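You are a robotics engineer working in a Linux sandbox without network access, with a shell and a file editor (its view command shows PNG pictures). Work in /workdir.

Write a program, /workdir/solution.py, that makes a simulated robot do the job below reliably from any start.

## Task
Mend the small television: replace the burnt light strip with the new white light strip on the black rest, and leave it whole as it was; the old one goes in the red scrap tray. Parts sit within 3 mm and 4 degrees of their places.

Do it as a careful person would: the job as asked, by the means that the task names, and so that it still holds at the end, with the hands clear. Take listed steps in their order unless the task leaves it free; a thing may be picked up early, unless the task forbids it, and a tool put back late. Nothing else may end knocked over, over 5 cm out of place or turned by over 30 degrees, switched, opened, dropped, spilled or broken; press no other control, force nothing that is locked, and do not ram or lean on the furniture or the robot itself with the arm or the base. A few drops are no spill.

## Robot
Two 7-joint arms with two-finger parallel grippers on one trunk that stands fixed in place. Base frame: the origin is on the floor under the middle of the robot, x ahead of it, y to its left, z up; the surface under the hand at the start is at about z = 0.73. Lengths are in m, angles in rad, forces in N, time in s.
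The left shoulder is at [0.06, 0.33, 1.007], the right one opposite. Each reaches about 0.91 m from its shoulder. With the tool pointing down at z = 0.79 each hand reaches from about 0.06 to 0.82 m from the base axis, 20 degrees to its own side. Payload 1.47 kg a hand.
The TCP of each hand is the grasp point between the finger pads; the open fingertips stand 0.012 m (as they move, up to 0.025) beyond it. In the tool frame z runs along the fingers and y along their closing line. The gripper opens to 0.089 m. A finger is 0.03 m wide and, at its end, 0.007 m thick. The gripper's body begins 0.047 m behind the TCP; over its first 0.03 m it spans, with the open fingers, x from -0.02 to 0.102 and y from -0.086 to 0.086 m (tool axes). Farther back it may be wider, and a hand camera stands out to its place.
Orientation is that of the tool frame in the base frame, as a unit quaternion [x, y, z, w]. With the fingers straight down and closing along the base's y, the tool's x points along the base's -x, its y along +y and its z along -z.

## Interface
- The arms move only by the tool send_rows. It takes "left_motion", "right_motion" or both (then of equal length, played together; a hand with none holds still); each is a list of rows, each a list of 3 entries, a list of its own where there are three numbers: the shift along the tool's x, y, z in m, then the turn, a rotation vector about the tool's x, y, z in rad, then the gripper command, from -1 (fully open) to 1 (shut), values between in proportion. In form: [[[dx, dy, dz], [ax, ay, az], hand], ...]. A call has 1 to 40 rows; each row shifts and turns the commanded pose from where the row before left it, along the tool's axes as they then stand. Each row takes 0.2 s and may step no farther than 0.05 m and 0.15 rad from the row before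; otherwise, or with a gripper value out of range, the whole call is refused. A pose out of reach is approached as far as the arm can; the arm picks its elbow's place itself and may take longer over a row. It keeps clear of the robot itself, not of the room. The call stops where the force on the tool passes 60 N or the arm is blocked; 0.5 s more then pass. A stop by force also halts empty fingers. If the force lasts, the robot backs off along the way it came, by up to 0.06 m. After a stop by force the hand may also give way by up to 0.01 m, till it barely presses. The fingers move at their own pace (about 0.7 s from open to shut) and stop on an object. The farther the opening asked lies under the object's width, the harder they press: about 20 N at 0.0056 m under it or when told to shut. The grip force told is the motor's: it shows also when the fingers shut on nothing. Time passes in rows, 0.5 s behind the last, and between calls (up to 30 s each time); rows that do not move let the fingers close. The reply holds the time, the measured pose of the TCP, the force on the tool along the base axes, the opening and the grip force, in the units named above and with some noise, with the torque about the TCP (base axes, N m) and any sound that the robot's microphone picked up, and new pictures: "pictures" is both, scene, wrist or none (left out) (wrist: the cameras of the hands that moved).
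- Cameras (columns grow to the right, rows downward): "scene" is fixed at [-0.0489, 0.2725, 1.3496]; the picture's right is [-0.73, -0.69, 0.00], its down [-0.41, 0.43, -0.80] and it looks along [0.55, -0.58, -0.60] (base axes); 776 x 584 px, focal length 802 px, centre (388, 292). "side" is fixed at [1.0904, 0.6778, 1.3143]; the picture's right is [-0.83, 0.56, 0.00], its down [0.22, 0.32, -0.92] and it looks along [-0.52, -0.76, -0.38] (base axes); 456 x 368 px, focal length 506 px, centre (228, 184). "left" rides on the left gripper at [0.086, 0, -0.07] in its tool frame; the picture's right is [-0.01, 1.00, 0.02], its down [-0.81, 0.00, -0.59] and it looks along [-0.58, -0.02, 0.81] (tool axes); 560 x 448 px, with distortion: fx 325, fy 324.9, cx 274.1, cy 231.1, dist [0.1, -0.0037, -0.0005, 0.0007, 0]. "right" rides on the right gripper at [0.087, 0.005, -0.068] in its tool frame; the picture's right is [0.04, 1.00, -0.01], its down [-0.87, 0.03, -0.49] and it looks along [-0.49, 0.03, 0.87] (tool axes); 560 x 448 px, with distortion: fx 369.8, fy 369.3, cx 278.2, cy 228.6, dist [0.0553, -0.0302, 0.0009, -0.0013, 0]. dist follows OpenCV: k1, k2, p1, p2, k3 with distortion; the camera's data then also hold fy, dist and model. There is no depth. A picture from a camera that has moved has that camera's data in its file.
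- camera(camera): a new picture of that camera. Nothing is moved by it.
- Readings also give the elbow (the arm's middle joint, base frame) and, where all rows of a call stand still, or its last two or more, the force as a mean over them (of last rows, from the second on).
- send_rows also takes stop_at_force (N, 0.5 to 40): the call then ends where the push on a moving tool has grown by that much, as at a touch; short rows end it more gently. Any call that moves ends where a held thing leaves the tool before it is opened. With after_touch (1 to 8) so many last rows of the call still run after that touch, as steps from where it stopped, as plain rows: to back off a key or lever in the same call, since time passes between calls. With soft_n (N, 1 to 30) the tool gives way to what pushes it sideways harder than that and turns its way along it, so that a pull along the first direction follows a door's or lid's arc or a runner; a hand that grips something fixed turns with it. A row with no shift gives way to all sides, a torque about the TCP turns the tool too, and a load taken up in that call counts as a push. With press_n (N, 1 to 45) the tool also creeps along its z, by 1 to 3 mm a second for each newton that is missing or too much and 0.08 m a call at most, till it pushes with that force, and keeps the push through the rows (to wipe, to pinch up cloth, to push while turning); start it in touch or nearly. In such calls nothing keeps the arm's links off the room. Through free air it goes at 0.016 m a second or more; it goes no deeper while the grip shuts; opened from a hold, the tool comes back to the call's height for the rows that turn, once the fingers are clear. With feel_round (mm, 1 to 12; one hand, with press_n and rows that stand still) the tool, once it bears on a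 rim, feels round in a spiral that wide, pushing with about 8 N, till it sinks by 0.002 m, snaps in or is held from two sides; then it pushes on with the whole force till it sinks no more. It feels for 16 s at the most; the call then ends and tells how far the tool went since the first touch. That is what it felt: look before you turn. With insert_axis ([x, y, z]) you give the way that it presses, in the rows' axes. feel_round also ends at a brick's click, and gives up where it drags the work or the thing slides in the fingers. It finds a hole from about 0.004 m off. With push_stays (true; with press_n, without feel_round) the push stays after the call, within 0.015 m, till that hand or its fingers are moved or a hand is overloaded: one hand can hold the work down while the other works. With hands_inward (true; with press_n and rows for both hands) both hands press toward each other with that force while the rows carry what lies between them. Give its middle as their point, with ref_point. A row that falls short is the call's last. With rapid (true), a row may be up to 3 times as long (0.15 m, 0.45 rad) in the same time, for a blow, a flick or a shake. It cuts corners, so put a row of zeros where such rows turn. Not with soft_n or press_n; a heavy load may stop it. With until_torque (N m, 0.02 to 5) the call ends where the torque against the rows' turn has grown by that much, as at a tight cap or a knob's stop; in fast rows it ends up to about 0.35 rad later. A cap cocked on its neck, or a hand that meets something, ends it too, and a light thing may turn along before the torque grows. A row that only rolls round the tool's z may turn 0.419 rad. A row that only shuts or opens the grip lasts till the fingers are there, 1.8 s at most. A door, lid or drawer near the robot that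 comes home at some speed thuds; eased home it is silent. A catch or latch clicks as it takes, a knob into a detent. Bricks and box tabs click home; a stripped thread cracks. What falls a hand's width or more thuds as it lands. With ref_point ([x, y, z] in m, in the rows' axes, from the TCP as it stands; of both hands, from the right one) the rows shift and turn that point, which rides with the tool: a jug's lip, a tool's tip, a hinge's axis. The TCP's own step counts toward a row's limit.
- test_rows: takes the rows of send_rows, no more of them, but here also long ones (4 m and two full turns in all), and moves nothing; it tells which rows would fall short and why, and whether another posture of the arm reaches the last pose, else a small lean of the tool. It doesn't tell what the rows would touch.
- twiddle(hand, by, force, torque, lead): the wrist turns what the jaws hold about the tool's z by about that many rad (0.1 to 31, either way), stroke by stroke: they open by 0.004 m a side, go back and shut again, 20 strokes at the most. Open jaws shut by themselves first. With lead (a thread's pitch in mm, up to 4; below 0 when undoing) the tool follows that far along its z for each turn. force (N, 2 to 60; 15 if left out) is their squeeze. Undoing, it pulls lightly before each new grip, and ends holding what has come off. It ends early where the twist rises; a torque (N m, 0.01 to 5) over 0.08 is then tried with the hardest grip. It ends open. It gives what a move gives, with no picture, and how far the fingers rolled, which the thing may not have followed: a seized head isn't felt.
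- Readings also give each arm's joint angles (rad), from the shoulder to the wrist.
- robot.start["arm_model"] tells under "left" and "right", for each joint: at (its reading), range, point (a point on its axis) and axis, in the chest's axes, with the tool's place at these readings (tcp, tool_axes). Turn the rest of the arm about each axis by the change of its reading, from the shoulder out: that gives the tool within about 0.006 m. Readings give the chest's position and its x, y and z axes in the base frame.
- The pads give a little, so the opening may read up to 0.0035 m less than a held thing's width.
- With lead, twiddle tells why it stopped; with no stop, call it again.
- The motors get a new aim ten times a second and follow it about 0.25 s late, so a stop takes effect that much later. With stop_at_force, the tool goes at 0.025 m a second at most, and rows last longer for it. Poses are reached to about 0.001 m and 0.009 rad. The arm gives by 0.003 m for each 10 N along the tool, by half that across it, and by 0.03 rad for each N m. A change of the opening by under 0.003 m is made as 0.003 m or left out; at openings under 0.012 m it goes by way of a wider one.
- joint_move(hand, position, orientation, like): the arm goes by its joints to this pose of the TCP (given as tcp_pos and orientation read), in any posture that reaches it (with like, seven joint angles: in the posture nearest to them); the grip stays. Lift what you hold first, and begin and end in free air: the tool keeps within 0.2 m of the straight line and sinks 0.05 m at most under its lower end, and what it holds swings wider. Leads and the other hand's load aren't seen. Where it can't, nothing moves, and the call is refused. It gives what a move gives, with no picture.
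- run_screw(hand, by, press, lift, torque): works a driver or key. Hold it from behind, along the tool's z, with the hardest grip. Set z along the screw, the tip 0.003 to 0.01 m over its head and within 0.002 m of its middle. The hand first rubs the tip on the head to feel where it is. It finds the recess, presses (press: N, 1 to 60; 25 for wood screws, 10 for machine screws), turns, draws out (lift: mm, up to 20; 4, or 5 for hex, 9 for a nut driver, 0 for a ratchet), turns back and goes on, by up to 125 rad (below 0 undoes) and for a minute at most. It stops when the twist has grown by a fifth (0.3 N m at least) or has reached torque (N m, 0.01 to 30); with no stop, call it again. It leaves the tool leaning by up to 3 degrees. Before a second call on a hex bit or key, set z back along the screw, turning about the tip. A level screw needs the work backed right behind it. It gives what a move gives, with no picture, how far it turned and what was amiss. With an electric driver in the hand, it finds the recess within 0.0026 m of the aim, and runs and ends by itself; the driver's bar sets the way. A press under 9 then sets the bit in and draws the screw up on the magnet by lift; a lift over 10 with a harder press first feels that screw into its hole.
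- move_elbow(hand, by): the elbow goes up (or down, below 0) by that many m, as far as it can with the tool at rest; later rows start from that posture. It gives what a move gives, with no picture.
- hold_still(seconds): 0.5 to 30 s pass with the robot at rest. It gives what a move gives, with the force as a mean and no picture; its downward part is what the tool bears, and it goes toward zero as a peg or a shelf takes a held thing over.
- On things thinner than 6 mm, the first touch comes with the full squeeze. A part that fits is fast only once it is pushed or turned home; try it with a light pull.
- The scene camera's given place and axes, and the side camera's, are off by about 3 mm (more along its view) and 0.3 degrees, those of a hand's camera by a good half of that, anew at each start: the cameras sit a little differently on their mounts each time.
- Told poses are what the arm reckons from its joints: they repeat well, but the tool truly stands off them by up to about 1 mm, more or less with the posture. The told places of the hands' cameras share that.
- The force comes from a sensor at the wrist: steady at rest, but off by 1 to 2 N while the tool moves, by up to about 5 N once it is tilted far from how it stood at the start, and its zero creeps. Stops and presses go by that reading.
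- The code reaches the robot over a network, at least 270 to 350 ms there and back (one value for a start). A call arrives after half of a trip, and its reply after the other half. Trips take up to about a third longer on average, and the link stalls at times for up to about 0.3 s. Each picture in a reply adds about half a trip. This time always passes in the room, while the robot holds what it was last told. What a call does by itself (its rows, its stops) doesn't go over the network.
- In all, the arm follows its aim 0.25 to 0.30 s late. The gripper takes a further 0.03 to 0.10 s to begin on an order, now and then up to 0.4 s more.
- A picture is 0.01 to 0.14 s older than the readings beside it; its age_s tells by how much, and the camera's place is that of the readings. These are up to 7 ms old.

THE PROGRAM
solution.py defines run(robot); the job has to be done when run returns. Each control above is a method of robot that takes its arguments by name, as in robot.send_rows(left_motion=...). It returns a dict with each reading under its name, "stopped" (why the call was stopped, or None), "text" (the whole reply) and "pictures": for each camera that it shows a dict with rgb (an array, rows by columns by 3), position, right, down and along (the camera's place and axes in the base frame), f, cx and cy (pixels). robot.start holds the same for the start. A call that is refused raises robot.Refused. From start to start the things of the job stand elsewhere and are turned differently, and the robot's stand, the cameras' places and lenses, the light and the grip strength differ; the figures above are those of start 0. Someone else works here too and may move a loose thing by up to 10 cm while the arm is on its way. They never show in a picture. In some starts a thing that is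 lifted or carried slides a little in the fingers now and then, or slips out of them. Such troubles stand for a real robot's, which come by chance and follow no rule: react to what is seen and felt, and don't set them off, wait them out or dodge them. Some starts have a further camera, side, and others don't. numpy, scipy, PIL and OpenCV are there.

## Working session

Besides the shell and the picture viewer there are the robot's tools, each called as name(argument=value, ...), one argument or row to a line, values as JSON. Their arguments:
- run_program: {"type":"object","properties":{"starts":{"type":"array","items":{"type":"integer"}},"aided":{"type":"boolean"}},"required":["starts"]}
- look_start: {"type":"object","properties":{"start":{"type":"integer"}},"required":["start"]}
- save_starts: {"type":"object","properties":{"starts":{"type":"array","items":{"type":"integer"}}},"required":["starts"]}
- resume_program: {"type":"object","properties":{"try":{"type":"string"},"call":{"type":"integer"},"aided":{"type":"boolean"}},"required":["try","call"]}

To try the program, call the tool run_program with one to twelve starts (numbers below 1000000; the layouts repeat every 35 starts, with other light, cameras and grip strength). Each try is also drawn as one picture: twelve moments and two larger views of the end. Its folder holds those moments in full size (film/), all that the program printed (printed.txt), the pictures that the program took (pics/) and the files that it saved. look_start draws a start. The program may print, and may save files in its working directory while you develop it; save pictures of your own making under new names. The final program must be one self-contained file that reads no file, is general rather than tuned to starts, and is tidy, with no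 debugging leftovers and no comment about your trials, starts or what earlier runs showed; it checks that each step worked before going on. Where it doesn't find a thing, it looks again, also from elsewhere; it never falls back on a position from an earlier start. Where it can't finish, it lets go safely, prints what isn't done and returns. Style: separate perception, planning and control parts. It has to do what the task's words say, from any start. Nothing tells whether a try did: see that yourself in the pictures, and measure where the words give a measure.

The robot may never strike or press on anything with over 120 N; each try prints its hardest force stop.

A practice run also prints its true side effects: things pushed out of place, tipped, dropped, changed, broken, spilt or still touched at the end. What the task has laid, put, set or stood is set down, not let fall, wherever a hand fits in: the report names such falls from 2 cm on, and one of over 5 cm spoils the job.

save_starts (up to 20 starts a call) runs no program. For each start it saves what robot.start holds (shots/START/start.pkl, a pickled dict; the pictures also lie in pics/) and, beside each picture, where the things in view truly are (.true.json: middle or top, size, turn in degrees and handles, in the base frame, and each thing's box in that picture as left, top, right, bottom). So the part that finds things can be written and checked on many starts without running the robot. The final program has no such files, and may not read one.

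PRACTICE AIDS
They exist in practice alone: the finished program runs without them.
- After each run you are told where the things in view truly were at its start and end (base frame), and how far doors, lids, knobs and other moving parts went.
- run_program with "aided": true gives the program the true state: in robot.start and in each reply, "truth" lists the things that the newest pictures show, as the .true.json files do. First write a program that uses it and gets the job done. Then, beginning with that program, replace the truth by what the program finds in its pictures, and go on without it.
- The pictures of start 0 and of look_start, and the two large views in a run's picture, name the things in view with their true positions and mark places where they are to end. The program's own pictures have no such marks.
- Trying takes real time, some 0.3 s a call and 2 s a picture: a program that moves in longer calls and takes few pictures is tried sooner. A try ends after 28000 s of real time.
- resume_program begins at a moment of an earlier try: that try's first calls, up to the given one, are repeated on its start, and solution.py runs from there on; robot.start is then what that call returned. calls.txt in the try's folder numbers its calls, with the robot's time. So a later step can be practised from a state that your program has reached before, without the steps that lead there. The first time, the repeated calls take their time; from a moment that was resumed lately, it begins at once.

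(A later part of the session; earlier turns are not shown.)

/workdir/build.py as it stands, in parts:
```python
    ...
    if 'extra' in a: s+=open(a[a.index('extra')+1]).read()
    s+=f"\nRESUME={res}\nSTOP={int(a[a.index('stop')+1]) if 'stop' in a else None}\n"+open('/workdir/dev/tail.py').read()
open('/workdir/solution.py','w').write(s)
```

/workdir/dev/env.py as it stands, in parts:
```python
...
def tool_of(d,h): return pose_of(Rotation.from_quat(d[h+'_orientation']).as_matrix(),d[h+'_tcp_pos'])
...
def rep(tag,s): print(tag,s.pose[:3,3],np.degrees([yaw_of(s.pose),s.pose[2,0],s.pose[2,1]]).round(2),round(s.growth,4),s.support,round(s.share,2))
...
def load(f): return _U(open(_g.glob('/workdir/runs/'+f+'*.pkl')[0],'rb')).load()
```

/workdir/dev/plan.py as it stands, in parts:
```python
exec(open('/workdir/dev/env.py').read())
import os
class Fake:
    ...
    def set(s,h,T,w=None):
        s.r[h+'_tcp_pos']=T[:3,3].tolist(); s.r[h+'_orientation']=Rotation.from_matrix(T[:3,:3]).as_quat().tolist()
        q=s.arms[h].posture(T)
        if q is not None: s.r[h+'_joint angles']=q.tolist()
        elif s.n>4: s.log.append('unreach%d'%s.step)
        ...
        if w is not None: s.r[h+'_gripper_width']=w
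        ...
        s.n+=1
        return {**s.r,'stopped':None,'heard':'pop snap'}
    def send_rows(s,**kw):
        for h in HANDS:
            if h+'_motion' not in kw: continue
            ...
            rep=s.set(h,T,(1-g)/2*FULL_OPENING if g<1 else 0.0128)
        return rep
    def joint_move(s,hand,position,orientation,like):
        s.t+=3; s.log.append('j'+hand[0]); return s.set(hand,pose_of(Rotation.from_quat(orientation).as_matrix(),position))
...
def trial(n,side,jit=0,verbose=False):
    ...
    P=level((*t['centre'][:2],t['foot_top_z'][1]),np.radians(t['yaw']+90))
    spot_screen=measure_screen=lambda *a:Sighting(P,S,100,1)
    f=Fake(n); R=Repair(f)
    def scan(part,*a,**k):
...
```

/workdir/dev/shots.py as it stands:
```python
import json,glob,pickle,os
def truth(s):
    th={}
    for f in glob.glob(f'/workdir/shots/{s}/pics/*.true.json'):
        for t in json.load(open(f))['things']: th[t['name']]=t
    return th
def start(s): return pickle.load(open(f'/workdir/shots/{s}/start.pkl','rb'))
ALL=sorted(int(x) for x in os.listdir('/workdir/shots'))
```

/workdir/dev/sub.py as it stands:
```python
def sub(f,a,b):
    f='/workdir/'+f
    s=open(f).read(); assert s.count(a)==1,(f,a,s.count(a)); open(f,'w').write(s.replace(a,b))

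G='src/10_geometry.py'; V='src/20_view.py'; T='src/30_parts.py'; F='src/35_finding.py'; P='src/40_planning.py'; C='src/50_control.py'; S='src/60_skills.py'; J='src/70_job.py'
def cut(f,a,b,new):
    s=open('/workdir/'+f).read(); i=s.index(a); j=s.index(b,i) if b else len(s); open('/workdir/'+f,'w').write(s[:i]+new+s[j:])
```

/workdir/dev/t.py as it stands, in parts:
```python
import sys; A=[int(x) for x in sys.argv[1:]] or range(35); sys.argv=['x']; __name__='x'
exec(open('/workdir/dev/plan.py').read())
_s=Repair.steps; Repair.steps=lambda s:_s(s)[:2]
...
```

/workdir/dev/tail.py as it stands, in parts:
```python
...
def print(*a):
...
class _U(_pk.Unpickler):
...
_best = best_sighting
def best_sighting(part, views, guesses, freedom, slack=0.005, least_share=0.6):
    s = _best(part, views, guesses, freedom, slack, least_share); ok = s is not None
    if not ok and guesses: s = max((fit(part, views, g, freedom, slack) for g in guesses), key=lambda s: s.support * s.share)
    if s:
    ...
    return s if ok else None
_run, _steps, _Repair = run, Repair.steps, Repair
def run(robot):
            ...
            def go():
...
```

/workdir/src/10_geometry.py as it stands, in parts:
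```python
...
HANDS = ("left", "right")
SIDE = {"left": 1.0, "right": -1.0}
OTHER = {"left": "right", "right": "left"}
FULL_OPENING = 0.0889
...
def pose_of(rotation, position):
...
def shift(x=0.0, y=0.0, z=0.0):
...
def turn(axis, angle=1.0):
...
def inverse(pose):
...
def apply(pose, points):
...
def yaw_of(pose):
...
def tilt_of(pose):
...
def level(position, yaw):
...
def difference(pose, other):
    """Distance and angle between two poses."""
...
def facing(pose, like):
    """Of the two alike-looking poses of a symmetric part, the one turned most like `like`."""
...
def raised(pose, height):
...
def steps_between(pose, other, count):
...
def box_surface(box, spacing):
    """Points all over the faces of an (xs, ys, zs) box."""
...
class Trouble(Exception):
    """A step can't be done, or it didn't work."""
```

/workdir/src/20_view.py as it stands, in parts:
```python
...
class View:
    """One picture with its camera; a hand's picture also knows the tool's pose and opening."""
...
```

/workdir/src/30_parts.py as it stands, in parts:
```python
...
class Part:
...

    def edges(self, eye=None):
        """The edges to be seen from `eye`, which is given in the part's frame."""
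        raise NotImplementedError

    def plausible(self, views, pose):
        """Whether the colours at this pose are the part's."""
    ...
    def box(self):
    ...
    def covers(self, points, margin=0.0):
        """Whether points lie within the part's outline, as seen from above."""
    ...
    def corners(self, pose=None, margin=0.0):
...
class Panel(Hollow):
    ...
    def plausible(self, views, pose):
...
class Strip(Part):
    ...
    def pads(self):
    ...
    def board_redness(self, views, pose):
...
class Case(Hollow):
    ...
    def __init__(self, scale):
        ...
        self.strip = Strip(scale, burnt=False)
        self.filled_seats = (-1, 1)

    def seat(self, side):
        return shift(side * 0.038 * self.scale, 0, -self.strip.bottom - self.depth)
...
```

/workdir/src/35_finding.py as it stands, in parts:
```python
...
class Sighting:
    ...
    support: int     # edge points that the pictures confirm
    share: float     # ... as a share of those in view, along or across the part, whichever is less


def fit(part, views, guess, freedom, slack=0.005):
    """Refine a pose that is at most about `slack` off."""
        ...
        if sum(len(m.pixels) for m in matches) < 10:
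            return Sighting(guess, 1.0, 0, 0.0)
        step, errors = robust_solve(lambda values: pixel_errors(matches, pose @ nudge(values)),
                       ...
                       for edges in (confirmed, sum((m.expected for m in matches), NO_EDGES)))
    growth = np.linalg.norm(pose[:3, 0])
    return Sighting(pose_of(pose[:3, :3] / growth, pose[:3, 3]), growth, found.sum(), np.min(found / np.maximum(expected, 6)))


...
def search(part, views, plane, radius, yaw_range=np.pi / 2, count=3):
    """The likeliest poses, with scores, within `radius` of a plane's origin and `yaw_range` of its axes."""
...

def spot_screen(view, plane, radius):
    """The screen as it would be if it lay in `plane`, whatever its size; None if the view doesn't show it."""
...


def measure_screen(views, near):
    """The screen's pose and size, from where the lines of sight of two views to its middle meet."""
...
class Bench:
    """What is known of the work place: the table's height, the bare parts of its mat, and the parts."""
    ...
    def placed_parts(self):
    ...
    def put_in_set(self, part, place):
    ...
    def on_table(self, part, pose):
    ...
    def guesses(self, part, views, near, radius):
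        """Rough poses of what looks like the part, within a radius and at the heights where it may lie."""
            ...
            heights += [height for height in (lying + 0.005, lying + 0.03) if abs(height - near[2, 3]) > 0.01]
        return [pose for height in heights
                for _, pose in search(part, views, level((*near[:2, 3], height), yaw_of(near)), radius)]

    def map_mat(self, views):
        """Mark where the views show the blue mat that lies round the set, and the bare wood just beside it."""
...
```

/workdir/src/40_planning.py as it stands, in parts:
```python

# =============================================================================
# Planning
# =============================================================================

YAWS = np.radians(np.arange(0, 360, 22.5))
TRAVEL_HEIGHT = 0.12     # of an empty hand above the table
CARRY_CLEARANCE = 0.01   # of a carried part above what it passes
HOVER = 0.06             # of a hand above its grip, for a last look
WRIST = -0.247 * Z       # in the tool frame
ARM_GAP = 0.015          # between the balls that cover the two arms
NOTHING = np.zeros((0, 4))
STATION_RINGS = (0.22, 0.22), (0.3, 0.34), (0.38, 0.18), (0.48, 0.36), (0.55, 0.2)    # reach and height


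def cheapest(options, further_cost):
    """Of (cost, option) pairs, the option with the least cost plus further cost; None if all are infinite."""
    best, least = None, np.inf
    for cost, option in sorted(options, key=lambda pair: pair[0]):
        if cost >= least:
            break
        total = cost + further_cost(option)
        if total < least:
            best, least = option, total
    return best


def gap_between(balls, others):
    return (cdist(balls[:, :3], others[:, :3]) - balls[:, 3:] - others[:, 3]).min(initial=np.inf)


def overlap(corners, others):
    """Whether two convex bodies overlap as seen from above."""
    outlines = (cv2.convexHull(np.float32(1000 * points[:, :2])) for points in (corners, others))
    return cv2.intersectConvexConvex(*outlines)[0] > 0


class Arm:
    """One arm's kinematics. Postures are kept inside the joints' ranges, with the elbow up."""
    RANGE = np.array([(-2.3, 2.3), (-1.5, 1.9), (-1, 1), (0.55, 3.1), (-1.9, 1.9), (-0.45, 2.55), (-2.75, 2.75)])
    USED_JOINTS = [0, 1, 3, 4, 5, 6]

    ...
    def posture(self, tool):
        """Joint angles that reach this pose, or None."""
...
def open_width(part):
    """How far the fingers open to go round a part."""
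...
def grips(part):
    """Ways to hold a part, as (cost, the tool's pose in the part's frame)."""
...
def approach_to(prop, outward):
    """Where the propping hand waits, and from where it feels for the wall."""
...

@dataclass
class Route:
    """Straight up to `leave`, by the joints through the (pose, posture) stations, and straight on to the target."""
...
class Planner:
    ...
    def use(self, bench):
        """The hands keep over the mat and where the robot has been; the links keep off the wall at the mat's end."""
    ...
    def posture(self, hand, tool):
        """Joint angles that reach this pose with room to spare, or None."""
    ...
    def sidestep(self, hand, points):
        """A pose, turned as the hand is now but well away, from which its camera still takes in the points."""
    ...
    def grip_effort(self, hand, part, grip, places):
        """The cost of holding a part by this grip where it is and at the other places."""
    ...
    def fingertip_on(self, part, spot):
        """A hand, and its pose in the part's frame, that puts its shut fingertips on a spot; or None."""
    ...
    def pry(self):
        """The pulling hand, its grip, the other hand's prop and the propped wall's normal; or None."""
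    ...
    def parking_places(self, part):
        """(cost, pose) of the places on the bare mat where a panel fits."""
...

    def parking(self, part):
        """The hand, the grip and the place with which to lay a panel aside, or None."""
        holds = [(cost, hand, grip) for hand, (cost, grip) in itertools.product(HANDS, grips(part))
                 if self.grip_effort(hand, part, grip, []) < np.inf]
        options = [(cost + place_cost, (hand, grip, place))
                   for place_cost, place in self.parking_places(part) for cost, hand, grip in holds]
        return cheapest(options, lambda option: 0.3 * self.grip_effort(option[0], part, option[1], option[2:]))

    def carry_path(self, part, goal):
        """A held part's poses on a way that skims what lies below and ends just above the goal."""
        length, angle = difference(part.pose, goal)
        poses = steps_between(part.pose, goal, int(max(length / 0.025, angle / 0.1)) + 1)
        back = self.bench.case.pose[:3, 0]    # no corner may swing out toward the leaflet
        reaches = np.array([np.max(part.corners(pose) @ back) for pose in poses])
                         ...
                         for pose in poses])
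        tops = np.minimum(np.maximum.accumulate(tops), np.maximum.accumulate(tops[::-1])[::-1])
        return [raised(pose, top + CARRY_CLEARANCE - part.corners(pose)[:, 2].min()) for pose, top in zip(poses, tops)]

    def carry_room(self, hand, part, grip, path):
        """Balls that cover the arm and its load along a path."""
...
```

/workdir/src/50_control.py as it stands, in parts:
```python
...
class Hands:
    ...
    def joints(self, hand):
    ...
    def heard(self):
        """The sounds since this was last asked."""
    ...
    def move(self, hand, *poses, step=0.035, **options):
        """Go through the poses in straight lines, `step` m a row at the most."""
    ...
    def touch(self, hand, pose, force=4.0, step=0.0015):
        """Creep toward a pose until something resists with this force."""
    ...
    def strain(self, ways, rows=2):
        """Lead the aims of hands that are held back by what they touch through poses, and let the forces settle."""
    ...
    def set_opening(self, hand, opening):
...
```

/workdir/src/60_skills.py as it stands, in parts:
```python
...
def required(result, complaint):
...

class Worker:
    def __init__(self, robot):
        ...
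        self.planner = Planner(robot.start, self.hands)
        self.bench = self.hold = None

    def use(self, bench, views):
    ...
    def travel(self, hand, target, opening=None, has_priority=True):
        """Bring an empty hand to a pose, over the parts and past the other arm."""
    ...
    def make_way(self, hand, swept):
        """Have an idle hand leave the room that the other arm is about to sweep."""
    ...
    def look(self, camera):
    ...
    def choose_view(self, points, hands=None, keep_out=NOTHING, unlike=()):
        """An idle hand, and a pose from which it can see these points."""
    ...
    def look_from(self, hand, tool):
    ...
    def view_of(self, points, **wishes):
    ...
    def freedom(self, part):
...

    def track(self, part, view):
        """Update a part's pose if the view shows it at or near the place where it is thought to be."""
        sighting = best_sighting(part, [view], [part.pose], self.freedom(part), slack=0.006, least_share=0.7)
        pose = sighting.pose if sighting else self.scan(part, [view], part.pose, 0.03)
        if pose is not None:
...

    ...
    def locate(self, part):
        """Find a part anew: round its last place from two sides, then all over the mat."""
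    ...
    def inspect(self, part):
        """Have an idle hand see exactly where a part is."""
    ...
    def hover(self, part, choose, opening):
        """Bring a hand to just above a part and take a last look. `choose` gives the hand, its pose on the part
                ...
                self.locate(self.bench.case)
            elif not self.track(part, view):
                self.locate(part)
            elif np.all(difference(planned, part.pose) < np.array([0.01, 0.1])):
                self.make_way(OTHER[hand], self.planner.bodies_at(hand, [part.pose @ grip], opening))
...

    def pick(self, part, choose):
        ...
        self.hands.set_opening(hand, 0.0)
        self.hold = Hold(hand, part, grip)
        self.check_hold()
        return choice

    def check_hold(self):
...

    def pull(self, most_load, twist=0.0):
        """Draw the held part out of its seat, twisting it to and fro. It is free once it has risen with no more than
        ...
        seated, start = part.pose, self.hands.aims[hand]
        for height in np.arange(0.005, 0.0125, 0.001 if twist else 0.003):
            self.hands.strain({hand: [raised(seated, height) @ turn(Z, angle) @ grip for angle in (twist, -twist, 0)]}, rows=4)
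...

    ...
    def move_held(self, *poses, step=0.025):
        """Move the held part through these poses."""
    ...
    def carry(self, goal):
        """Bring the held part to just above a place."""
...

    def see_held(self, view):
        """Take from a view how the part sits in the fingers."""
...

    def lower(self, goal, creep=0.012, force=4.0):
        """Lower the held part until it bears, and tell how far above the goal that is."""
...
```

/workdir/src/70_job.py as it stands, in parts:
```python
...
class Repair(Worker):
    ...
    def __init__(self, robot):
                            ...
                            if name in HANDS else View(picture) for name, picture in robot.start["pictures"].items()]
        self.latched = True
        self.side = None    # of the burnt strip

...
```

```bash
cd /workdir && cp -r src /tmp/src_bak_ctx && cat > /tmp/e.py <<'EOF'
exec(open('/workdir/dev/sub.py').read())
# --- partial views
sub(F,'''    share: float     # ... as a share of those in view, along or across the part, whichever is less
''','''    share: float     # ... as a share of those in view, along or across the part, whichever is less
    whole: bool      # whether edges both along and across the part were in view
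''')
sub(F,"return Sighting(guess, 1.0, 0, 0.0)","return Sighting(guess, 1.0, 0, 0.0, False)")
sub(F,'''    growth = np.linalg.norm(pose[:3, 0])
    return Sighting(pose_of(pose[:3, :3] / growth, pose[:3, 3]), growth, found.sum(), np.min(found / np.maximum(expected, 6)))
''','''    growth, in_view = np.linalg.norm(pose[:3, 0]), expected >= 5
    return Sighting(pose_of(pose[:3, :3] / growth, pose[:3, 3]), growth, found.sum(),
                    np.min(found[in_view] / expected[in_view], initial=1.0), in_view.all())
''')
cut(F,'def best_sighting(','def spot_screen','''def best_sighting(part, views, guesses, freedom, slack=0.005, least_share=0.6, partly=False):
    """The best supported fit that looks like the part, or None. With `partly`, its ends may be out of view."""
    def merit(sighting):
        return sighting.support * sighting.share * (sighting.whole or partly)

    sightings = [fit(part, views, guess, freedom, slack) for guess in guesses]
    if sightings and max(sightings, key=merit).share < 0.85:    # a fit may have caught on a neighbouring edge
        guess = guesses[np.argmax([merit(sighting) for sighting in sightings])]
        sightings += [fit(part, views, guess @ shift(*slack * way), freedom, 0.7 * slack) for way in (X, -X, Y, -Y)]
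    return max((s for s in sightings if merit(s) and s.share >= least_share and s.support >= part.least_support
                and part.plausible(views, s.pose)), key=merit, default=None)


''')
sub(F,'''        return [pose for height in heights
                for _, pose in search(part, views, level((*near[:2, 3], height), yaw_of(near)), radius)]
''','''        return [pose for height in heights
                for _, pose in search(part, views, level((*near[:2, 3], height), yaw_of(near)), radius)
                if not (part is self.new_strip and self.case.holds_strip_at(pose))]
''')
sub(T,'''    def edges(self, eye=None):
        found = sum((self.strip.pads()''','''    def lane(self, end):
        """Where a loose post can stand between the strips."""
        return shift(0, end * 0.08 * self.scale, -self.depth)

    def holds_strip_at(self, pose):
        """Whether a strip at this pose would lie along one of those that the case holds."""
        across = apply(inverse(self.pose) @ pose, (0.05 * Y, -0.05 * Y))[:, 0]
        return self.covers(pose[:3, 3]) and any(np.allclose(across, self.seat(side)[0, 3], atol=0.01)
                                                for side in self.filled_seats)

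    def edges(self, eye=None):
        found = sum((self.strip.pads()''')
# --- planning
sub(P,'''    def parking(self, part):
        """The hand, the grip and the place with which to lay a panel aside, or None."""
        holds = [(cost, hand, grip) for hand, (cost, grip) in itertools.product(HANDS, grips(part))
                 if self.grip_effort(hand, part, grip, []) < np.inf]
        options = [(cost + place_cost, (hand, grip, place))
                   for place_cost, place in self.parking_places(part) for cost, hand, grip in holds]
''','''    def parking(self, part):
        """The hand, the grip and the place with which to lay a panel aside, or None. The diffuser may go onto the screen."""
        bench, places = self.bench, self.parking_places(part)
        if part is bench.diffuser:
            places.append((-2.0, raised(bench.on_table(bench.screen, bench.screen.pose), -part.bottom)))
        holds = [(cost, hand, grip) for hand, (cost, grip) in itertools.product(HANDS, grips(part))
                 if self.grip_effort(hand, part, grip, []) < np.inf]
        options = [(cost + place_cost, (hand, grip, place)) for place_cost, place in places for cost, hand, grip in holds]
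''')
sub(P,'''        tops = np.minimum(np.maximum.accumulate(tops), np.maximum.accumulate(tops[::-1])[::-1])
''','''        tops = np.minimum(np.maximum.accumulate(tops), np.maximum.accumulate(tops[::-1])[::-1])
        if isinstance(part, Post) and case.covers(part.corners()):    # it only has to clear the pins and the lenses
            tops[:] = case.pose[2, 3] - case.depth + 0.005
''')
sub(P,'''        length, angle = difference(part.pose, goal)
        poses = steps_between(part.pose, goal, int(max(length / 0.025, angle / 0.1)) + 1)
        back = self.bench.case.pose[:3, 0] ''','''        case, (length, angle) = self.bench.case, difference(part.pose, goal)
        poses = steps_between(part.pose, goal, int(max(length / 0.025, angle / 0.1)) + 1)
        back = case.pose[:3, 0] ''')
# --- skills
sub(S,'''@dataclass
class Hold:''','''FEELING_OFFSETS = 0.002 * np.array([(0, 0), (1, 0), (-1, 0), (0, 1), (0, -1), (1, 1), (-1, -1), (1, -1), (-1, 1)])


@dataclass
class Hold:''')
cut(S,'    def track(self','        pose = sighting.pose if','''    def track(self, part, view, partly=False):
        """Update a part's pose if the view shows it at or near the place where it is thought to be."""
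        sighting = best_sighting(part, [view], [part.pose], self.freedom(part), 0.006, 0.7, partly)
''')
sub(S,'''            elif not self.track(part, view):
                self.locate(part)
            elif np.all''','''            elif not self.track(part, view, partly=True):
                self.locate(part)
            elif np.all''')
cut(S,'    def pull(self','        for height in np.arange(0.005','''    def pull(self):
        """Draw the held part gently out of its seat, a post with a twist to and fro. It is free once it has risen
        with little more than its own weight; else it is eased back and False is returned."""
        hand, part, grip = vars(self.hold).values()
        most_load, twist = (2.0, 0.25) if isinstance(part, Post) else (4.5, 0.0)
        seated, start = part.pose, self.hands.aims[hand]
''')
cut(S,'    def lower(self',None,'''    def lower(self, goal):
        """Lower the held part until it bears, and tell how far above the goal that is."""
        hand, part, grip = vars(self.hold).values()
        self.hands.touch(hand, raised(goal @ grip, -0.006))
        self.check_hold()
        return part.pose[2, 3] - goal[2, 3]

    def set_down(self, place):
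        """Lay the held part down in a place, and see that it lies there."""
        part = self.hold.part
        if not part.covers(place[:3, 3]) or tilt_of(part.pose) > 0.03:
            self.carry(place)
        self.move_held(raised(place, max(0.012, part.pose[2, 3] - place[2, 3])), step=0.012)
        if self.lower(place) > 0.008:
            raise Trouble(f"something lies where the {part.name} is to go")
        part.pose = place
        if not self.track(part, self.look(self.release()), partly=True):
            self.inspect(part)
        if difference(part.pose, place)[0] > 0.02:
            raise Trouble(f"the {part.name} doesn't lie where it was put")

    def insert(self, seat, entry, slack, camera=None):
        """Lower the held part into a seat, given in the case's frame. It enters at the height `entry`, and is in once
        it bears lower than `slack`. A camera lines it up first; if it lands on top, it is tried a little aside."""
        case, part = self.bench.case, self.hold.part
        for offset in FEELING_OFFSETS:
            aim = seat @ shift(*offset)
            for gap in (0.007, 0.004) if camera else ():
                self.move_held(raised(case.pose @ aim, entry + gap), step=0.008)
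                self.see_held(self.look(camera))
            self.move_held(raised(case.pose @ aim, entry + 0.003), step=0.005)
            short = self.lower(case.pose @ aim)
            if short < slack:
                return
            self.move_held(raised(part.pose, max(entry - short, 0) + 0.004), step=0.004)
        raise Trouble(f"the {part.name} doesn't go into its seat")

    def leave_in_seat(self, seat, camera):
        """Let go of an inserted part, and see that it lies in its seat."""
        case, part = self.bench.case, self.hold.part
        self.release()
        self.see(part, self.look(camera))
        distance, angle = difference(part.pose, case.pose @ seat)
        if distance > 0.005 or angle > 0.03:
            raise Trouble(f"the {part.name} doesn't lie in its seat")
        self.bench.put_in_set(part, seat)

    @contextlib.contextmanager
    def or_put_back(self):
        """If what is done with the held part fails, it goes back to where it lay."""
        origin = self.hold.part.pose
        try:
            yield
        except Trouble:
            if self.hold and self.pull():
                self.set_down(origin)
            raise

    def press(self, hand, most_force):
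        """Press straight down, harder and harder, and ease off again; whether a catch was heard to take."""
        start, clicked = self.hands.aims[hand], "snap" in self.hands.heard()
        for depth in np.arange(0.002, 0.04, 0.002):
            if clicked or -self.hands.load(hand) > most_force:
                break
            self.hands.strain({hand: [raised(start, -depth)]})
            clicked = "snap" in self.hands.heard()
        self.hands.strain({hand: [raised(start, self.hands.tool(hand)[2, 3] - start[2, 3])]})
        return clicked

    def release(self):
        hand, part, _ = vars(self.hold).values()
        self.hold = None
        self.hands.set_opening(hand, open_width(part))
        self.go(hand, raised(self.hands.aims[hand], 0.02), raised(self.hands.aims[hand], HOVER))
        return hand

    def let_go(self):
        """Set down whatever is held, right where it is."""
        if self.hold:
            with contextlib.suppress(Trouble):
                part = self.hold.part
                self.lower(raised(part.pose, self.bench.table - part.corners()[:, 2].min()))
                self.release()

    def withdraw(self):
        """Take both hands well away from the parts."""
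        surfaces = [apply(part.pose, box_surface(part.box(), 0.05)) for part in self.bench.placed_parts()]
        for hand in HANDS:
            with contextlib.suppress(Trouble):
                self.make_way(hand, np.insert(np.vstack(surfaces), 3, 0.1, axis=1))
''')
cut(S,'    def see_held(self','    def lower(self','''    def see(self, part, view):
        """Take a part's pose from a view; with a strip also that of the case, which shows round it."""
        if isinstance(part, Strip) and not self.track(self.bench.case, view):
            raise Trouble("the case isn't where it was")
        if not self.track(part, view):
            raise Trouble(f"the {part.name} doesn't show where it should be")

    def see_held(self, view):
        """Take from a view how the part sits in the fingers."""
        hand, part, _ = vars(self.hold).values()
        self.see(part, view)
        self.hold.grip = inverse(part.pose) @ self.hands.tool(hand)

''')
sub(S,'''        self.hold = Hold(hand, part, grip)
        self.check_hold()
''','''        self.hold = Hold(hand, part, grip)
        self.hands.heard()
        self.check_hold()
''')
open('/workdir/'+J,'w').write('''
# =============================================================================
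# The job
# =============================================================================

ATTEMPTS = 5    # at each step


class Repair(Worker):
    """Each step can be begun again from wherever a failed attempt has left the parts."""

    def __init__(self, robot):
        super().__init__(robot)
        self.survey = [View(picture, self.hands.tool(name), FULL_OPENING, self.hands.mount_errors[name])
                       if name in HANDS else View(picture) for name, picture in robot.start["pictures"].items()]
        self.latched = True
        self.side = None    # of the burnt strip

    def steps(self):
        return [("find the television", self.find_set),
                ("find the new strip and the scrap tray", self.find_loose_parts),
                ("take off the screen", self.take_off_screen),
                ("take off the diffuser", self.take_off_diffuser),
                ("tell which strip is burnt", self.find_burnt_strip),
                ("pull the first post", functools.partial(self.pull_post, 1)),
                ("pull the second post", functools.partial(self.pull_post, -1)),
                ("put the burnt strip in the scrap tray", self.scrap_old_strip),
                ("fit the new strip", self.fit_new_strip),
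                ("press on the first post", functools.partial(self.refit_post, 1)),
                ("press on the second post", functools.partial(self.refit_post, -1)),
                ("put back the diffuser", self.refit_diffuser),
                ("put back the screen", self.refit_screen),
                ("click the screen home", self.click_screen)]

    # --- Surveying ---

    def find_set(self):
        sightings = [spot_screen(view, shift(0.55, 0, 0.79), 0.6) for view in self.survey]
        if not any(sightings):
            self.look_round()
            raise Trouble("no camera shows it")
        rough = max(filter(None, sightings), key=lambda sighting: sighting.support * sighting.share)
        self.use(Bench(rough.pose, rough.growth), self.survey)
        hand, tool = self.choose_view(self.bench.screen.corners(margin=0.04), unlike=self.vain_eyes)
        views = [self.look_from(hand, tool)]
        aside = self.planner.sidestep(hand, self.bench.screen.corners(margin=0.015))
        if aside is not None:
            views.append(self.look_from(hand, aside))
        exact = measure_screen(views, rough.pose) if aside is not None else None
        if exact is None:
            self.survey = views + [self.look("scene")]
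            self.vain_eyes.append(views[0].eye)
            raise Trouble("it can't be measured from here")
        self.survey += views + [self.look("scene")]
        self.use(Bench(exact.pose, exact.growth), self.survey)

    def look_round(self):
        """Begin the survey afresh, with both hands a little higher and turned."""
        for hand in HANDS:
            self.hands.move(hand, raised(self.hands.aims[hand], 0.02) @ turn(Z, 0.7 * SIDE[hand]))
        self.survey = [self.look(camera) for camera in ("scene", *HANDS)]

    def find_loose_parts(self):
        bench = self.bench
        for part, rest_height in ((bench.new_strip, 0.012), (bench.tray, 0.0)):
            near = raised(bench.on_table(part, bench.case.pose @ shift(-0.1)), rest_height)
            for views in ([view for view in self.survey if view.tool is not None], self.survey[:1]):
                if part.pose is None:
                    part.pose = self.scan(part, views, near, 0.4)
            if part.pose is None:
                self.locate(part)

    # --- Taking apart ---

    def take_off_screen(self):
        bench, screen = self.bench, self.bench.screen
        if self.latched:
            self.unlatch_screen()
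        for side in (1, -1):
            if not self.planner.parking(screen):
                beside = bench.on_table(screen, bench.case.pose @ shift(-0.05, side * 0.3))
                self.survey.append(self.view_of(screen.corners(beside, margin=0.04)))
                self.use(bench, self.survey)
        _, _, place = self.pick(screen, lambda: self.planner.parking(screen))
        if overlap(screen.corners(), bench.case.corners()):
            self.latched = not self.pull()
            if self.latched:
                raise Trouble("its catch still holds")
            bench.put_in_set(bench.diffuser, shift(z=bench.diffuser.seat_height))
        self.set_down(place)

    def unlatch_screen(self):
        screen = self.bench.screen
        hand, _, prop, outward = required(self.planner.pry(), "the hands can't get at it")
        self.travel(OTHER[hand], screen.pose @ approach_to(prop, outward)[0], 0.0)
        _, _, prop, outward = self.pick(screen, self.planner.pry)
        self.latched = not self.pry(prop, outward)
        self.let_go()
        if self.latched:
            raise Trouble("its catch doesn't let go")

    def take_off_diffuser(self):
        diffuser = self.bench.diffuser
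        self.inspect(self.bench.screen)
        _, _, place = self.pick(diffuser, lambda: self.planner.parking(diffuser))
        self.set_down(place)

    def find_burnt_strip(self):
        bench, case = self.bench, self.bench.case
        view = self.view_of(case.corners(margin=0.015), unlike=self.vain_eyes)
        if not self.track(case, view):
            self.locate(case)
        redness = {side: bench.old_strip.board_redness([view], case.pose @ case.seat(side)) for side in (-1, 1)}
        self.side = max(redness, key=redness.get)
        if not redness[self.side] > redness[-self.side] + 0.1:
            self.vain_eyes.append(view.eye)
            raise Trouble("both strips look alike from here")
        bench.put_in_set(bench.old_strip, case.seat(self.side))
        for (side, end), post in bench.posts.items():
            bench.put_in_set(post, case.pin(side, end))

    def pull_post(self, end):
        case, post = self.bench.case, self.bench.posts[self.side, end]
        self.pick(post, lambda: self.planner.grip(post, case.pose @ case.lane(end)))
        if not self.pull():
            raise Trouble("it doesn't come off")
        self.set_down(case.pose @ case.lane(end))
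        self.bench.put_in_set(post, inverse(case.pose) @ post.pose)

    def scrap_old_strip(self):
        strip, tray = self.bench.old_strip, self.bench.tray

        def place():
            return facing(raised(tray.pose, -tray.depth - strip.bottom), strip.pose)

        if self.is_scrapped():
            return
        hand, _ = self.pick(strip, lambda: self.planner.grip(strip, place()))
        self.bench.case.filled_seats = (-self.side,)
        self.carry(place())
        if not self.track(tray, self.look(hand), partly=True):
            self.locate(tray)
        self.set_down(place())
        if not self.is_scrapped():
            raise Trouble("it doesn't lie in the tray")

    def is_scrapped(self):
        strip, tray = self.bench.old_strip, self.bench.tray
        self.inspect(tray)
        if strip not in self.bench.in_set:
            self.inspect(strip)
        return tray.covers(strip.corners()) and strip.corners()[:, 2].max() < tray.pose[2, 3] + 0.003

    # --- Putting together ---

    def fit_new_strip(self):
        strip, case = self.bench.new_strip, self.bench.case
        seat = case.seat(self.side)
        strip.pose = facing(strip.pose, case.pose)
        strip.outline_shows = not overlap(strip.corners(), case.corners())
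        self.inspect(case)
        hand, _ = self.pick(strip, lambda: self.planner.grip(strip, case.pose @ seat))
        with self.or_put_back():
            self.carry(case.pose @ seat)
            strip.outline_shows = False
            self.see_held(self.look(hand))
            self.insert(seat, case.pin_height, slack=0.0025, camera=hand)
        self.leave_in_seat(seat, hand)
        case.filled_seats = (-1, 1)

    def refit_post(self, end):
        case, post = self.bench.case, self.bench.posts[self.side, end]
        pin = case.pin(self.side, end)
        hand, _ = self.pick(post, lambda: self.planner.grip(post, case.pose @ pin))
        with self.or_put_back():
            self.carry(case.pose @ pin)
            self.insert(pin, case.pin_height, slack=case.pin_height - 0.0008)
            clicked = self.press(hand, most_force=30.0)
            self.check_hold()
            if not clicked:
                raise Trouble("it doesn't click")
        self.release()
        self.bench.put_in_set(post, pin)

    def refit_diffuser(self):
        diffuser, case = self.bench.diffuser, self.bench.case
        if overlap(diffuser.corners(), case.corners()):
            self.take_off_diffuser()
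        self.refit_panel(diffuser, case, diffuser.seat_height, slack=0.002)

    def refit_screen(self):
        bench, screen = self.bench, self.bench.screen
        if overlap(screen.corners(), bench.case.corners()):
            self.inspect(screen)
            if lies_at(screen, raised(bench.case.pose, screen.seat_height)):
                return bench.put_in_set(screen, shift(z=screen.seat_height))
            self.take_off_screen()
        self.refit_panel(screen, bench.diffuser, screen.seat_height - bench.diffuser.seat_height, slack=0.004)

    def refit_panel(self, panel, base, height, slack):
        """Lay a panel into its seat, at this height on a base. The other hand's camera sees first the base and then
        the held panel from one and the same pose, so that its errors drop out."""
        planned = raised(base.pose, height)
        hand, grip = required(self.planner.grip(panel, planned), f"no hand can get at the {panel.name}")
        both = np.vstack([base.corners(margin=0.005), panel.corners(raised(planned, 0.025), margin=0.005)])
        carrying = self.planner.carry_room(hand, panel, grip, [planned, raised(planned, 0.03)])
        watcher, lookout = self.choose_view(both, [OTHER[hand]], carrying)
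        if not self.track(base, self.look_from(watcher, lookout)):
            self.locate(base)
        place = raised(level(base.pose[:3, 3], yaw_of(base.pose)), height)
        if difference(place, planned)[0] > 0.012:
            raise Trouble(f"the {base.name} has been moved")
        seat = inverse(self.bench.case.pose) @ place
        self.pick(panel, lambda: self.planner.grip(panel, place, hands=[hand]))
        with self.or_put_back():
            self.carry(place)
            self.see_held(self.look_from(watcher, lookout))
            self.insert(seat, -panel.bottom - height, slack, watcher)
        self.leave_in_seat(seat, watcher)

    def click_screen(self):
        screen = self.bench.screen
        hand, pose = self.hover(screen, lambda: self.planner.fingertip_on(screen, -screen.depth * Z), 0.0)
        target = screen.pose @ pose
        self.go(hand, raised(target, 0.014))
        clicked = self.hands.touch(hand, raised(target, -0.008)) and self.press(hand, most_force=42.0)
        self.go(hand, raised(target, HOVER))
        if not clicked:
            raise Trouble("its catch doesn't take")


def run(robot):
    repair = Repair(robot)
    steps = repair.steps()
    for index, (name, step) in enumerate(steps):
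        for _ in range(ATTEMPTS):
            try:
                step()
                break
            except (Trouble, robot.Refused) as trouble:
                print(f"Couldn't {name}: {trouble}.")
                repair.let_go()
        else:
            print("Not done:", "; ".join(name for name, _ in steps[index:]))
            break
    if repair.bench:
        repair.withdraw()
''')
sub(S,'''        distance, angle = difference(part.pose, case.pose @ seat)
        if distance > 0.005 or angle > 0.03:
''','''        if not lies_at(part, case.pose @ seat):
''')
sub(S,'''class Worker:''','''def lies_at(part, place):
    distance, angle = difference(part.pose, place)
    return distance < 0.005 and angle < 0.03


class Worker:''')
sub(S,'''        self.bench = self.hold = None
''','''        self.bench = self.hold = None
''')
sub(J,'''        self.latched = True
''','''        self.vain_eyes = []    # places from where a look has told nothing
        self.latched = True
''')
sub(T,'''        self.filled_seats = (-1, 1)
''','''        self.filled_seats = (-1, 1)
        self.pin_height = scale * 0.007    # above a seated strip
''')
sub('dev/tail.py','''def best_sighting(part, views, guesses, freedom, slack=0.005, least_share=0.6):
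    s = _best(part, views, guesses, freedom, slack, least_share); ok''','''def best_sighting(part, views, guesses, freedom, slack=0.005, least_share=0.6, partly=False):
    s = _best(part, views, guesses, freedom, slack, least_share, partly); ok''')
sub('dev/tail.py','''_run, _steps, _Repair =''','''_lower = Worker.lower
def _lower2(s, goal):
    name = s.hold.part.name; r = _lower(s, goal); print('     short %s %.1f' % (name, 1000 * r)); return r
Worker.lower = _lower2
_run, _steps, _Repair =''')
sub('dev/plan.py','Sighting(P,S,100,1)','Sighting(P,S,100,1,True)')
sub('dev/plan.py',"return {**s.r,'stopped':None,'heard':'pop snap'}","return {**s.r,'stopped':None,'heard':'pop snap'}")
sub('dev/plan.py',"""        return rep
    def joint_move""","""        if 'stop_at_force' in kw and s.step==13: rep['stopped']='touch'
        return rep
    def joint_move""")
EOF
python /tmp/e.py && python dev/plan.py 0 32 28 && python - <<'EOF'
exec(open('/workdir/dev/env.py').read())
# which way should look_round turn the hands?
for n in (0,1,2):
    d=shots.start(n)
    for h in HANDS:
        a=Arm(d,h); T=tool_of(d,h)
        print(n,h,d[h+'_joint angles'][6], [None if (q:=a.posture(T@turn(Z,k*0.7*SIDE[h]))) is None else round(q[6],2) for k in (1,2,3,4)])
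EOF
```

```text
0 1 n194 t319 cpu16 unreach2 [L -90/0] [R 90/0] park(0.06 -0.30 0) [R -90/0] [L -90/0] [R -90/0] [R -90/0] [R -90/0] [R -90/0] [R -90/0] W0.39/43 [R -90/0] W0.39/43 [R -90/0] [R -90/0]
32 1 n203 t339 cpu18 [R 180/0] [R 90/0] park(-0.06 0.32 0) [R 90/0] [R 90/0] [R 90/0] [R 90/0] [R -90/0] [R -90/0] [R -90/0] W0.47/32 [R -90/0] W0.47/32 [R -90/0] [R -90/0]
28 1 n199 t329 cpu30 unreach2 [R 90/0] [L -90/0] park(0.04 0.30 0) [L 90/0] [L 90/0] [L -90/0] [L 90/0] [L -90/0] [L -90/0] [L -90/0] W0.39/33 [L -90/0] W0.30/33 [L -90/0] [L -90/0]
0 left -2.407 [None, np.float64(2.48), np.float64(1.78), np.float64(1.08)]
0 right 2.691 [np.float64(2.28), np.float64(1.58), np.float64(0.88), np.float64(0.18)]
1 left -2.265 [None, np.float64(2.61), np.float64(1.91), np.float64(1.21)]
1 right 2.47 [np.float64(2.07), np.float64(1.37), np.float64(0.67), np.float64(-0.03)]
2 left -2.4 [np.float64(2.72), np.float64(2.02), np.float64(1.32), np.float64(0.62)]
2 right -2.609 [None, np.float64(2.14), np.float64(1.44), np.float64(0.74)]
```

```bash
cd /workdir && cat > /tmp/e.py <<'EOF'
exec(open('/workdir/dev/sub.py').read())
sub(J,'''            self.hands.move(hand, raised(self.hands.aims[hand], 0.02) @ turn(Z, 0.7 * SIDE[hand]))
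''','''            unwinding = np.sign(self.hands.joints(hand)[6]) * SIDE[hand]
            self.hands.move(hand, raised(self.hands.aims[hand], 0.02) @ turn(Z, 0.8 * unwinding))
''')
EOF
python /tmp/e.py && python build.py && cat > dev/r.sh <<'EOF'
for d in /workdir/runs/$1_*; do echo "## $(basename $d) $(tail -1 $d/log.txt | cut -c1-150)"; grep -E "TROUBLE|MISSED|leant|REFUSED|thud|left the|slid|slip|crack|Traceback" $d/log.txt | cut -c1-${W:-190} | head -${N:-12}; grep "short" $d/log.txt | awk '{printf "%s %s, ", substr($2,1,3), $NF}'; echo; done
EOF
```

```text
(no output)
```

run_program(
  starts=[1,2,3,4],
  aided=true,
)

```text
start 1: the program ran to its end; ended at 525 s after 263 calls; force stops 0; side effects: none; picture: runs/033_start1/film.png
truly, at the start (base frame, m): small television case middle [0.639, -0.284, 0.755], turned -98.0 degrees; white light strip middle [0.512, -0.067, 0.752], turned 91.0 degrees; silver-framed screen middle [0.639, -0.284, 0.784], turned -98.0 degrees; scrap top [0.452, -0.355, 0.739], turned -97.0 degrees; red scrap tray middle [0.452, -0.355, 0.747], turned -97.0 degrees; black rest middle [0.507, -0.081, 0.741], turned -95.0 degrees
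truly, at the end (base frame, m): small television case middle [0.552, -0.458, 0.755], turned -110.0 degrees; white light strip middle [0.512, -0.067, 0.752], turned 91.0 degrees; white light strip middle [0.515, -0.443, 0.753], turned -110.0 degrees; white diffuser panel middle [0.688, 0.055, 0.774], turned -99.0 degrees; silver-framed screen middle [0.69, 0.053, 0.75], turned -99.0 degrees; blue support post middle [0.603, -0.397, 0.755], turned -26.0 degrees; blue support post middle [0.604, -0.417, 0.755], turned 33.0 degrees; blue support post middle [0.531, -0.4, 0.759], turned -110.0 degrees; blue support post middle [0.499, -0.488, 0.759], turned -110.0 degrees; burnt light strip middle [0.062, -0.325, 0.044], turned 85.0 degrees; scrap top [0.082, -0.447, 0.03], turned 86.0 degrees; black rest middle [0.507, -0.081, 0.741], turned -95.0 degrees
Couldn't put the burnt strip in the scrap tray: the burnt strip is nowhere to be seen.
Couldn't put the burnt strip in the scrap tray: the scrap tray is nowhere to be seen.
Couldn't put the burnt strip in the scrap tray: the burnt strip is nowhere to be seen.
Couldn't put the burnt strip in the scrap tray: the scrap tray is nowhere to be seen.
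Couldn't put the burnt strip in the scrap tray: the burnt strip isn't between the fingers.
Not done: put the burnt strip in the scrap tray; fit the new strip; press on the first post; press on the second post; put back the diffuser; put back the screen; click the screen home
END call 263 t525 cpu 90

start 2: the program ran to its end; ended at 652 s after 331 calls; force stops 0; side effects: none; picture: runs/033_start2/film.png
truly, at the start (base frame, m): small television case middle [0.643, 0.061, 0.75], turned -99.0 degrees; white light strip middle [0.497, 0.156, 0.748], turned -93.0 degrees; silver-framed screen middle [0.643, 0.061, 0.779], turned -99.0 degrees; scrap top [0.5, -0.241, 0.734], turned -111.0 degrees; red scrap tray middle [0.5, -0.241, 0.742], turned -111.0 degrees; black rest middle [0.497, 0.156, 0.737], turned -93.0 degrees
truly, at the end (base frame, m): small television case middle [0.643, 0.061, 0.75], turned -99.0 degrees; white light strip middle [0.681, 0.054, 0.748], turned -99.0 degrees; white light strip middle [0.497, 0.156, 0.748], turned -93.0 degrees; white diffuser panel middle [0.674, 0.378, 0.769], turned -99.0 degrees; silver-framed screen middle [0.675, 0.378, 0.745], turned -99.0 degrees; blue support post middle [0.69, 0.101, 0.754], turned -99.0 degrees; blue support post middle [0.675, 0.008, 0.754], turned -99.0 degrees; blue support post middle [0.657, 0.142, 0.752], turned -99.0 degrees; blue support post middle [0.631, -0.021, 0.752], turned -99.0 degrees; burnt light strip middle [0.501, -0.242, 0.739], turned -111.0 degrees; scrap top [0.5, -0.241, 0.734], turned -111.0 degrees; red scrap tray middle [0.5, -0.241, 0.742], turned -111.0 degrees; black rest middle [0.497, 0.156, 0.737], turned -93.0 degrees
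Couldn't put the burnt strip in the scrap tray: the scrap tray is nowhere to be seen.
Couldn't put the burnt strip in the scrap tray: the burnt strip is nowhere to be seen.
Couldn't put the burnt strip in the scrap tray: the burnt strip is nowhere to be seen.
Couldn't put the burnt strip in the scrap tray: the scrap tray is nowhere to be seen.
Couldn't put the burnt strip in the scrap tray: no hand can get at the burnt strip.
Not done: put the burnt strip in the scrap tray; fit the new strip; press on the first post; press on the second post; put back the diffuser; put back the screen; click the screen home
END call 331 t652 cpu 120

start 3: the program ran to its end; ended at 679 s after 293 calls; force stops 0; side effects: none; picture: runs/033_start3/film.png
truly, at the start (base frame, m): small television case middle [0.585, 0.028, 0.748], turned -82.0 degrees; white light strip middle [0.355, 0.228, 0.744], turned 90.0 degrees; silver-framed screen middle [0.585, 0.028, 0.778], turned -82.0 degrees; scrap top [0.416, -0.174, 0.732], turned -77.0 degrees; black rest middle [0.361, 0.239, 0.733], turned -79.0 degrees; red scrap tray middle [0.416, -0.174, 0.739], turned -77.0 degrees; backlight leaflet middle [0.829, 0.163, 0.858], turned -77.0 degrees
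truly, at the end (base frame, m): small television case middle [0.587, 0.03, 0.748], turned -82.0 degrees; white light strip middle [0.627, 0.036, 0.746], turned -82.0 degrees; white light strip middle [0.355, 0.228, 0.744], turned 90.0 degrees; white diffuser panel middle [0.559, 0.353, 0.768], turned -82.0 degrees; silver-framed screen middle [0.56, 0.35, 0.743], turned -82.0 degrees; blue support post middle [0.62, 0.084, 0.752], turned -82.0 degrees; blue support post middle [0.635, -0.012, 0.752], turned -82.0 degrees; blue support post middle [0.574, 0.114, 0.75], turned -69.0 degrees; blue support post middle [0.599, -0.055, 0.75], turned -82.0 degrees; burnt light strip middle [0.416, -0.172, 0.737], turned -77.0 degrees; scrap top [0.416, -0.174, 0.732], turned -77.0 degrees; red scrap tray middle [0.416, -0.174, 0.739], turned -77.0 degrees
Couldn't put the burnt strip in the scrap tray: the burnt strip doesn't lie where it was put.
Couldn't put the burnt strip in the scrap tray: the burnt strip is nowhere to be seen.
Couldn't put the burnt strip in the scrap tray: the burnt strip is nowhere to be seen.
Couldn't put the burnt strip in the scrap tray: the burnt strip is nowhere to be seen.
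Couldn't put the burnt strip in the scrap tray: the burnt strip is nowhere to be seen.
Not done: put the burnt strip in the scrap tray; fit the new strip; press on the first post; press on the second post; put back the diffuser; put back the screen; click the screen home
END call 293 t679 cpu 170

start 4: the program ran to its end; ended at 512 s after 236 calls; force stops 0; side effects: none; picture: runs/033_start4/film.png
truly, at the start (base frame, m): small television case middle [0.553, 0.081, 0.741], turned -79.0 degrees; white light strip middle [0.392, 0.128, 0.739], turned -89.0 degrees; silver-framed screen middle [0.553, 0.081, 0.767], turned -79.0 degrees; scrap top [0.41, -0.175, 0.727], turned -79.0 degrees; red scrap tray middle [0.41, -0.175, 0.733], turned -79.0 degrees; black rest middle [0.392, 0.128, 0.729], turned -89.0 degrees; backlight leaflet middle [0.764, 0.15, 0.846], turned -86.0 degrees; red valve middle [0.58, 0.591, 0.763], turned -99.0 degrees; tall glass valve middle [0.638, 0.602, 0.779], turned -109.0 degrees
truly, at the end (base frame, m): small television case middle [0.552, 0.081, 0.741], turned -79.0 degrees; white light strip middle [0.392, 0.128, 0.739], turned -89.0 degrees; white light strip middle [0.516, 0.074, 0.739], turned -79.0 degrees; white diffuser panel middle [0.516, 0.378, 0.758], turned -80.0 degrees; silver-framed screen middle [0.517, 0.376, 0.737], turned -79.0 degrees; blue support post middle [0.537, 0.155, 0.743], turned -78.0 degrees; blue support post middle [0.565, 0.006, 0.743], turned -79.0 degrees; blue support post middle [0.508, 0.115, 0.745], turned -79.0 degrees; burnt light strip middle [0.408, -0.173, 0.731], turned -79.0 degrees; scrap top [0.41, -0.175, 0.727], turned -79.0 degrees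; red scrap tray middle [0.41, -0.175, 0.733], turned -79.0 degrees; red valve middle [0.58, 0.591, 0.763], turned -99.0 degrees; black rest middle [0.392, 0.128, 0.729], turned -89.0 degrees; black metal valve middle [0.568, 0.647, 0.761], turned -39.0 degrees
Couldn't put the burnt strip in the scrap tray: the scrap tray is nowhere to be seen.
Couldn't put the burnt strip in the scrap tray: the burnt strip is nowhere to be seen.
Couldn't put the burnt strip in the scrap tray: the burnt strip is nowhere to be seen.
Couldn't put the burnt strip in the scrap tray: the burnt strip is nowhere to be seen.
Couldn't put the burnt strip in the scrap tray: the burnt strip is nowhere to be seen.
Not done: put the burnt strip in the scrap tray; fit the new strip; press on the first post; press on the second post; put back the diffuser; put back the screen; click the screen home
END call 236 t512 cpu 102
```

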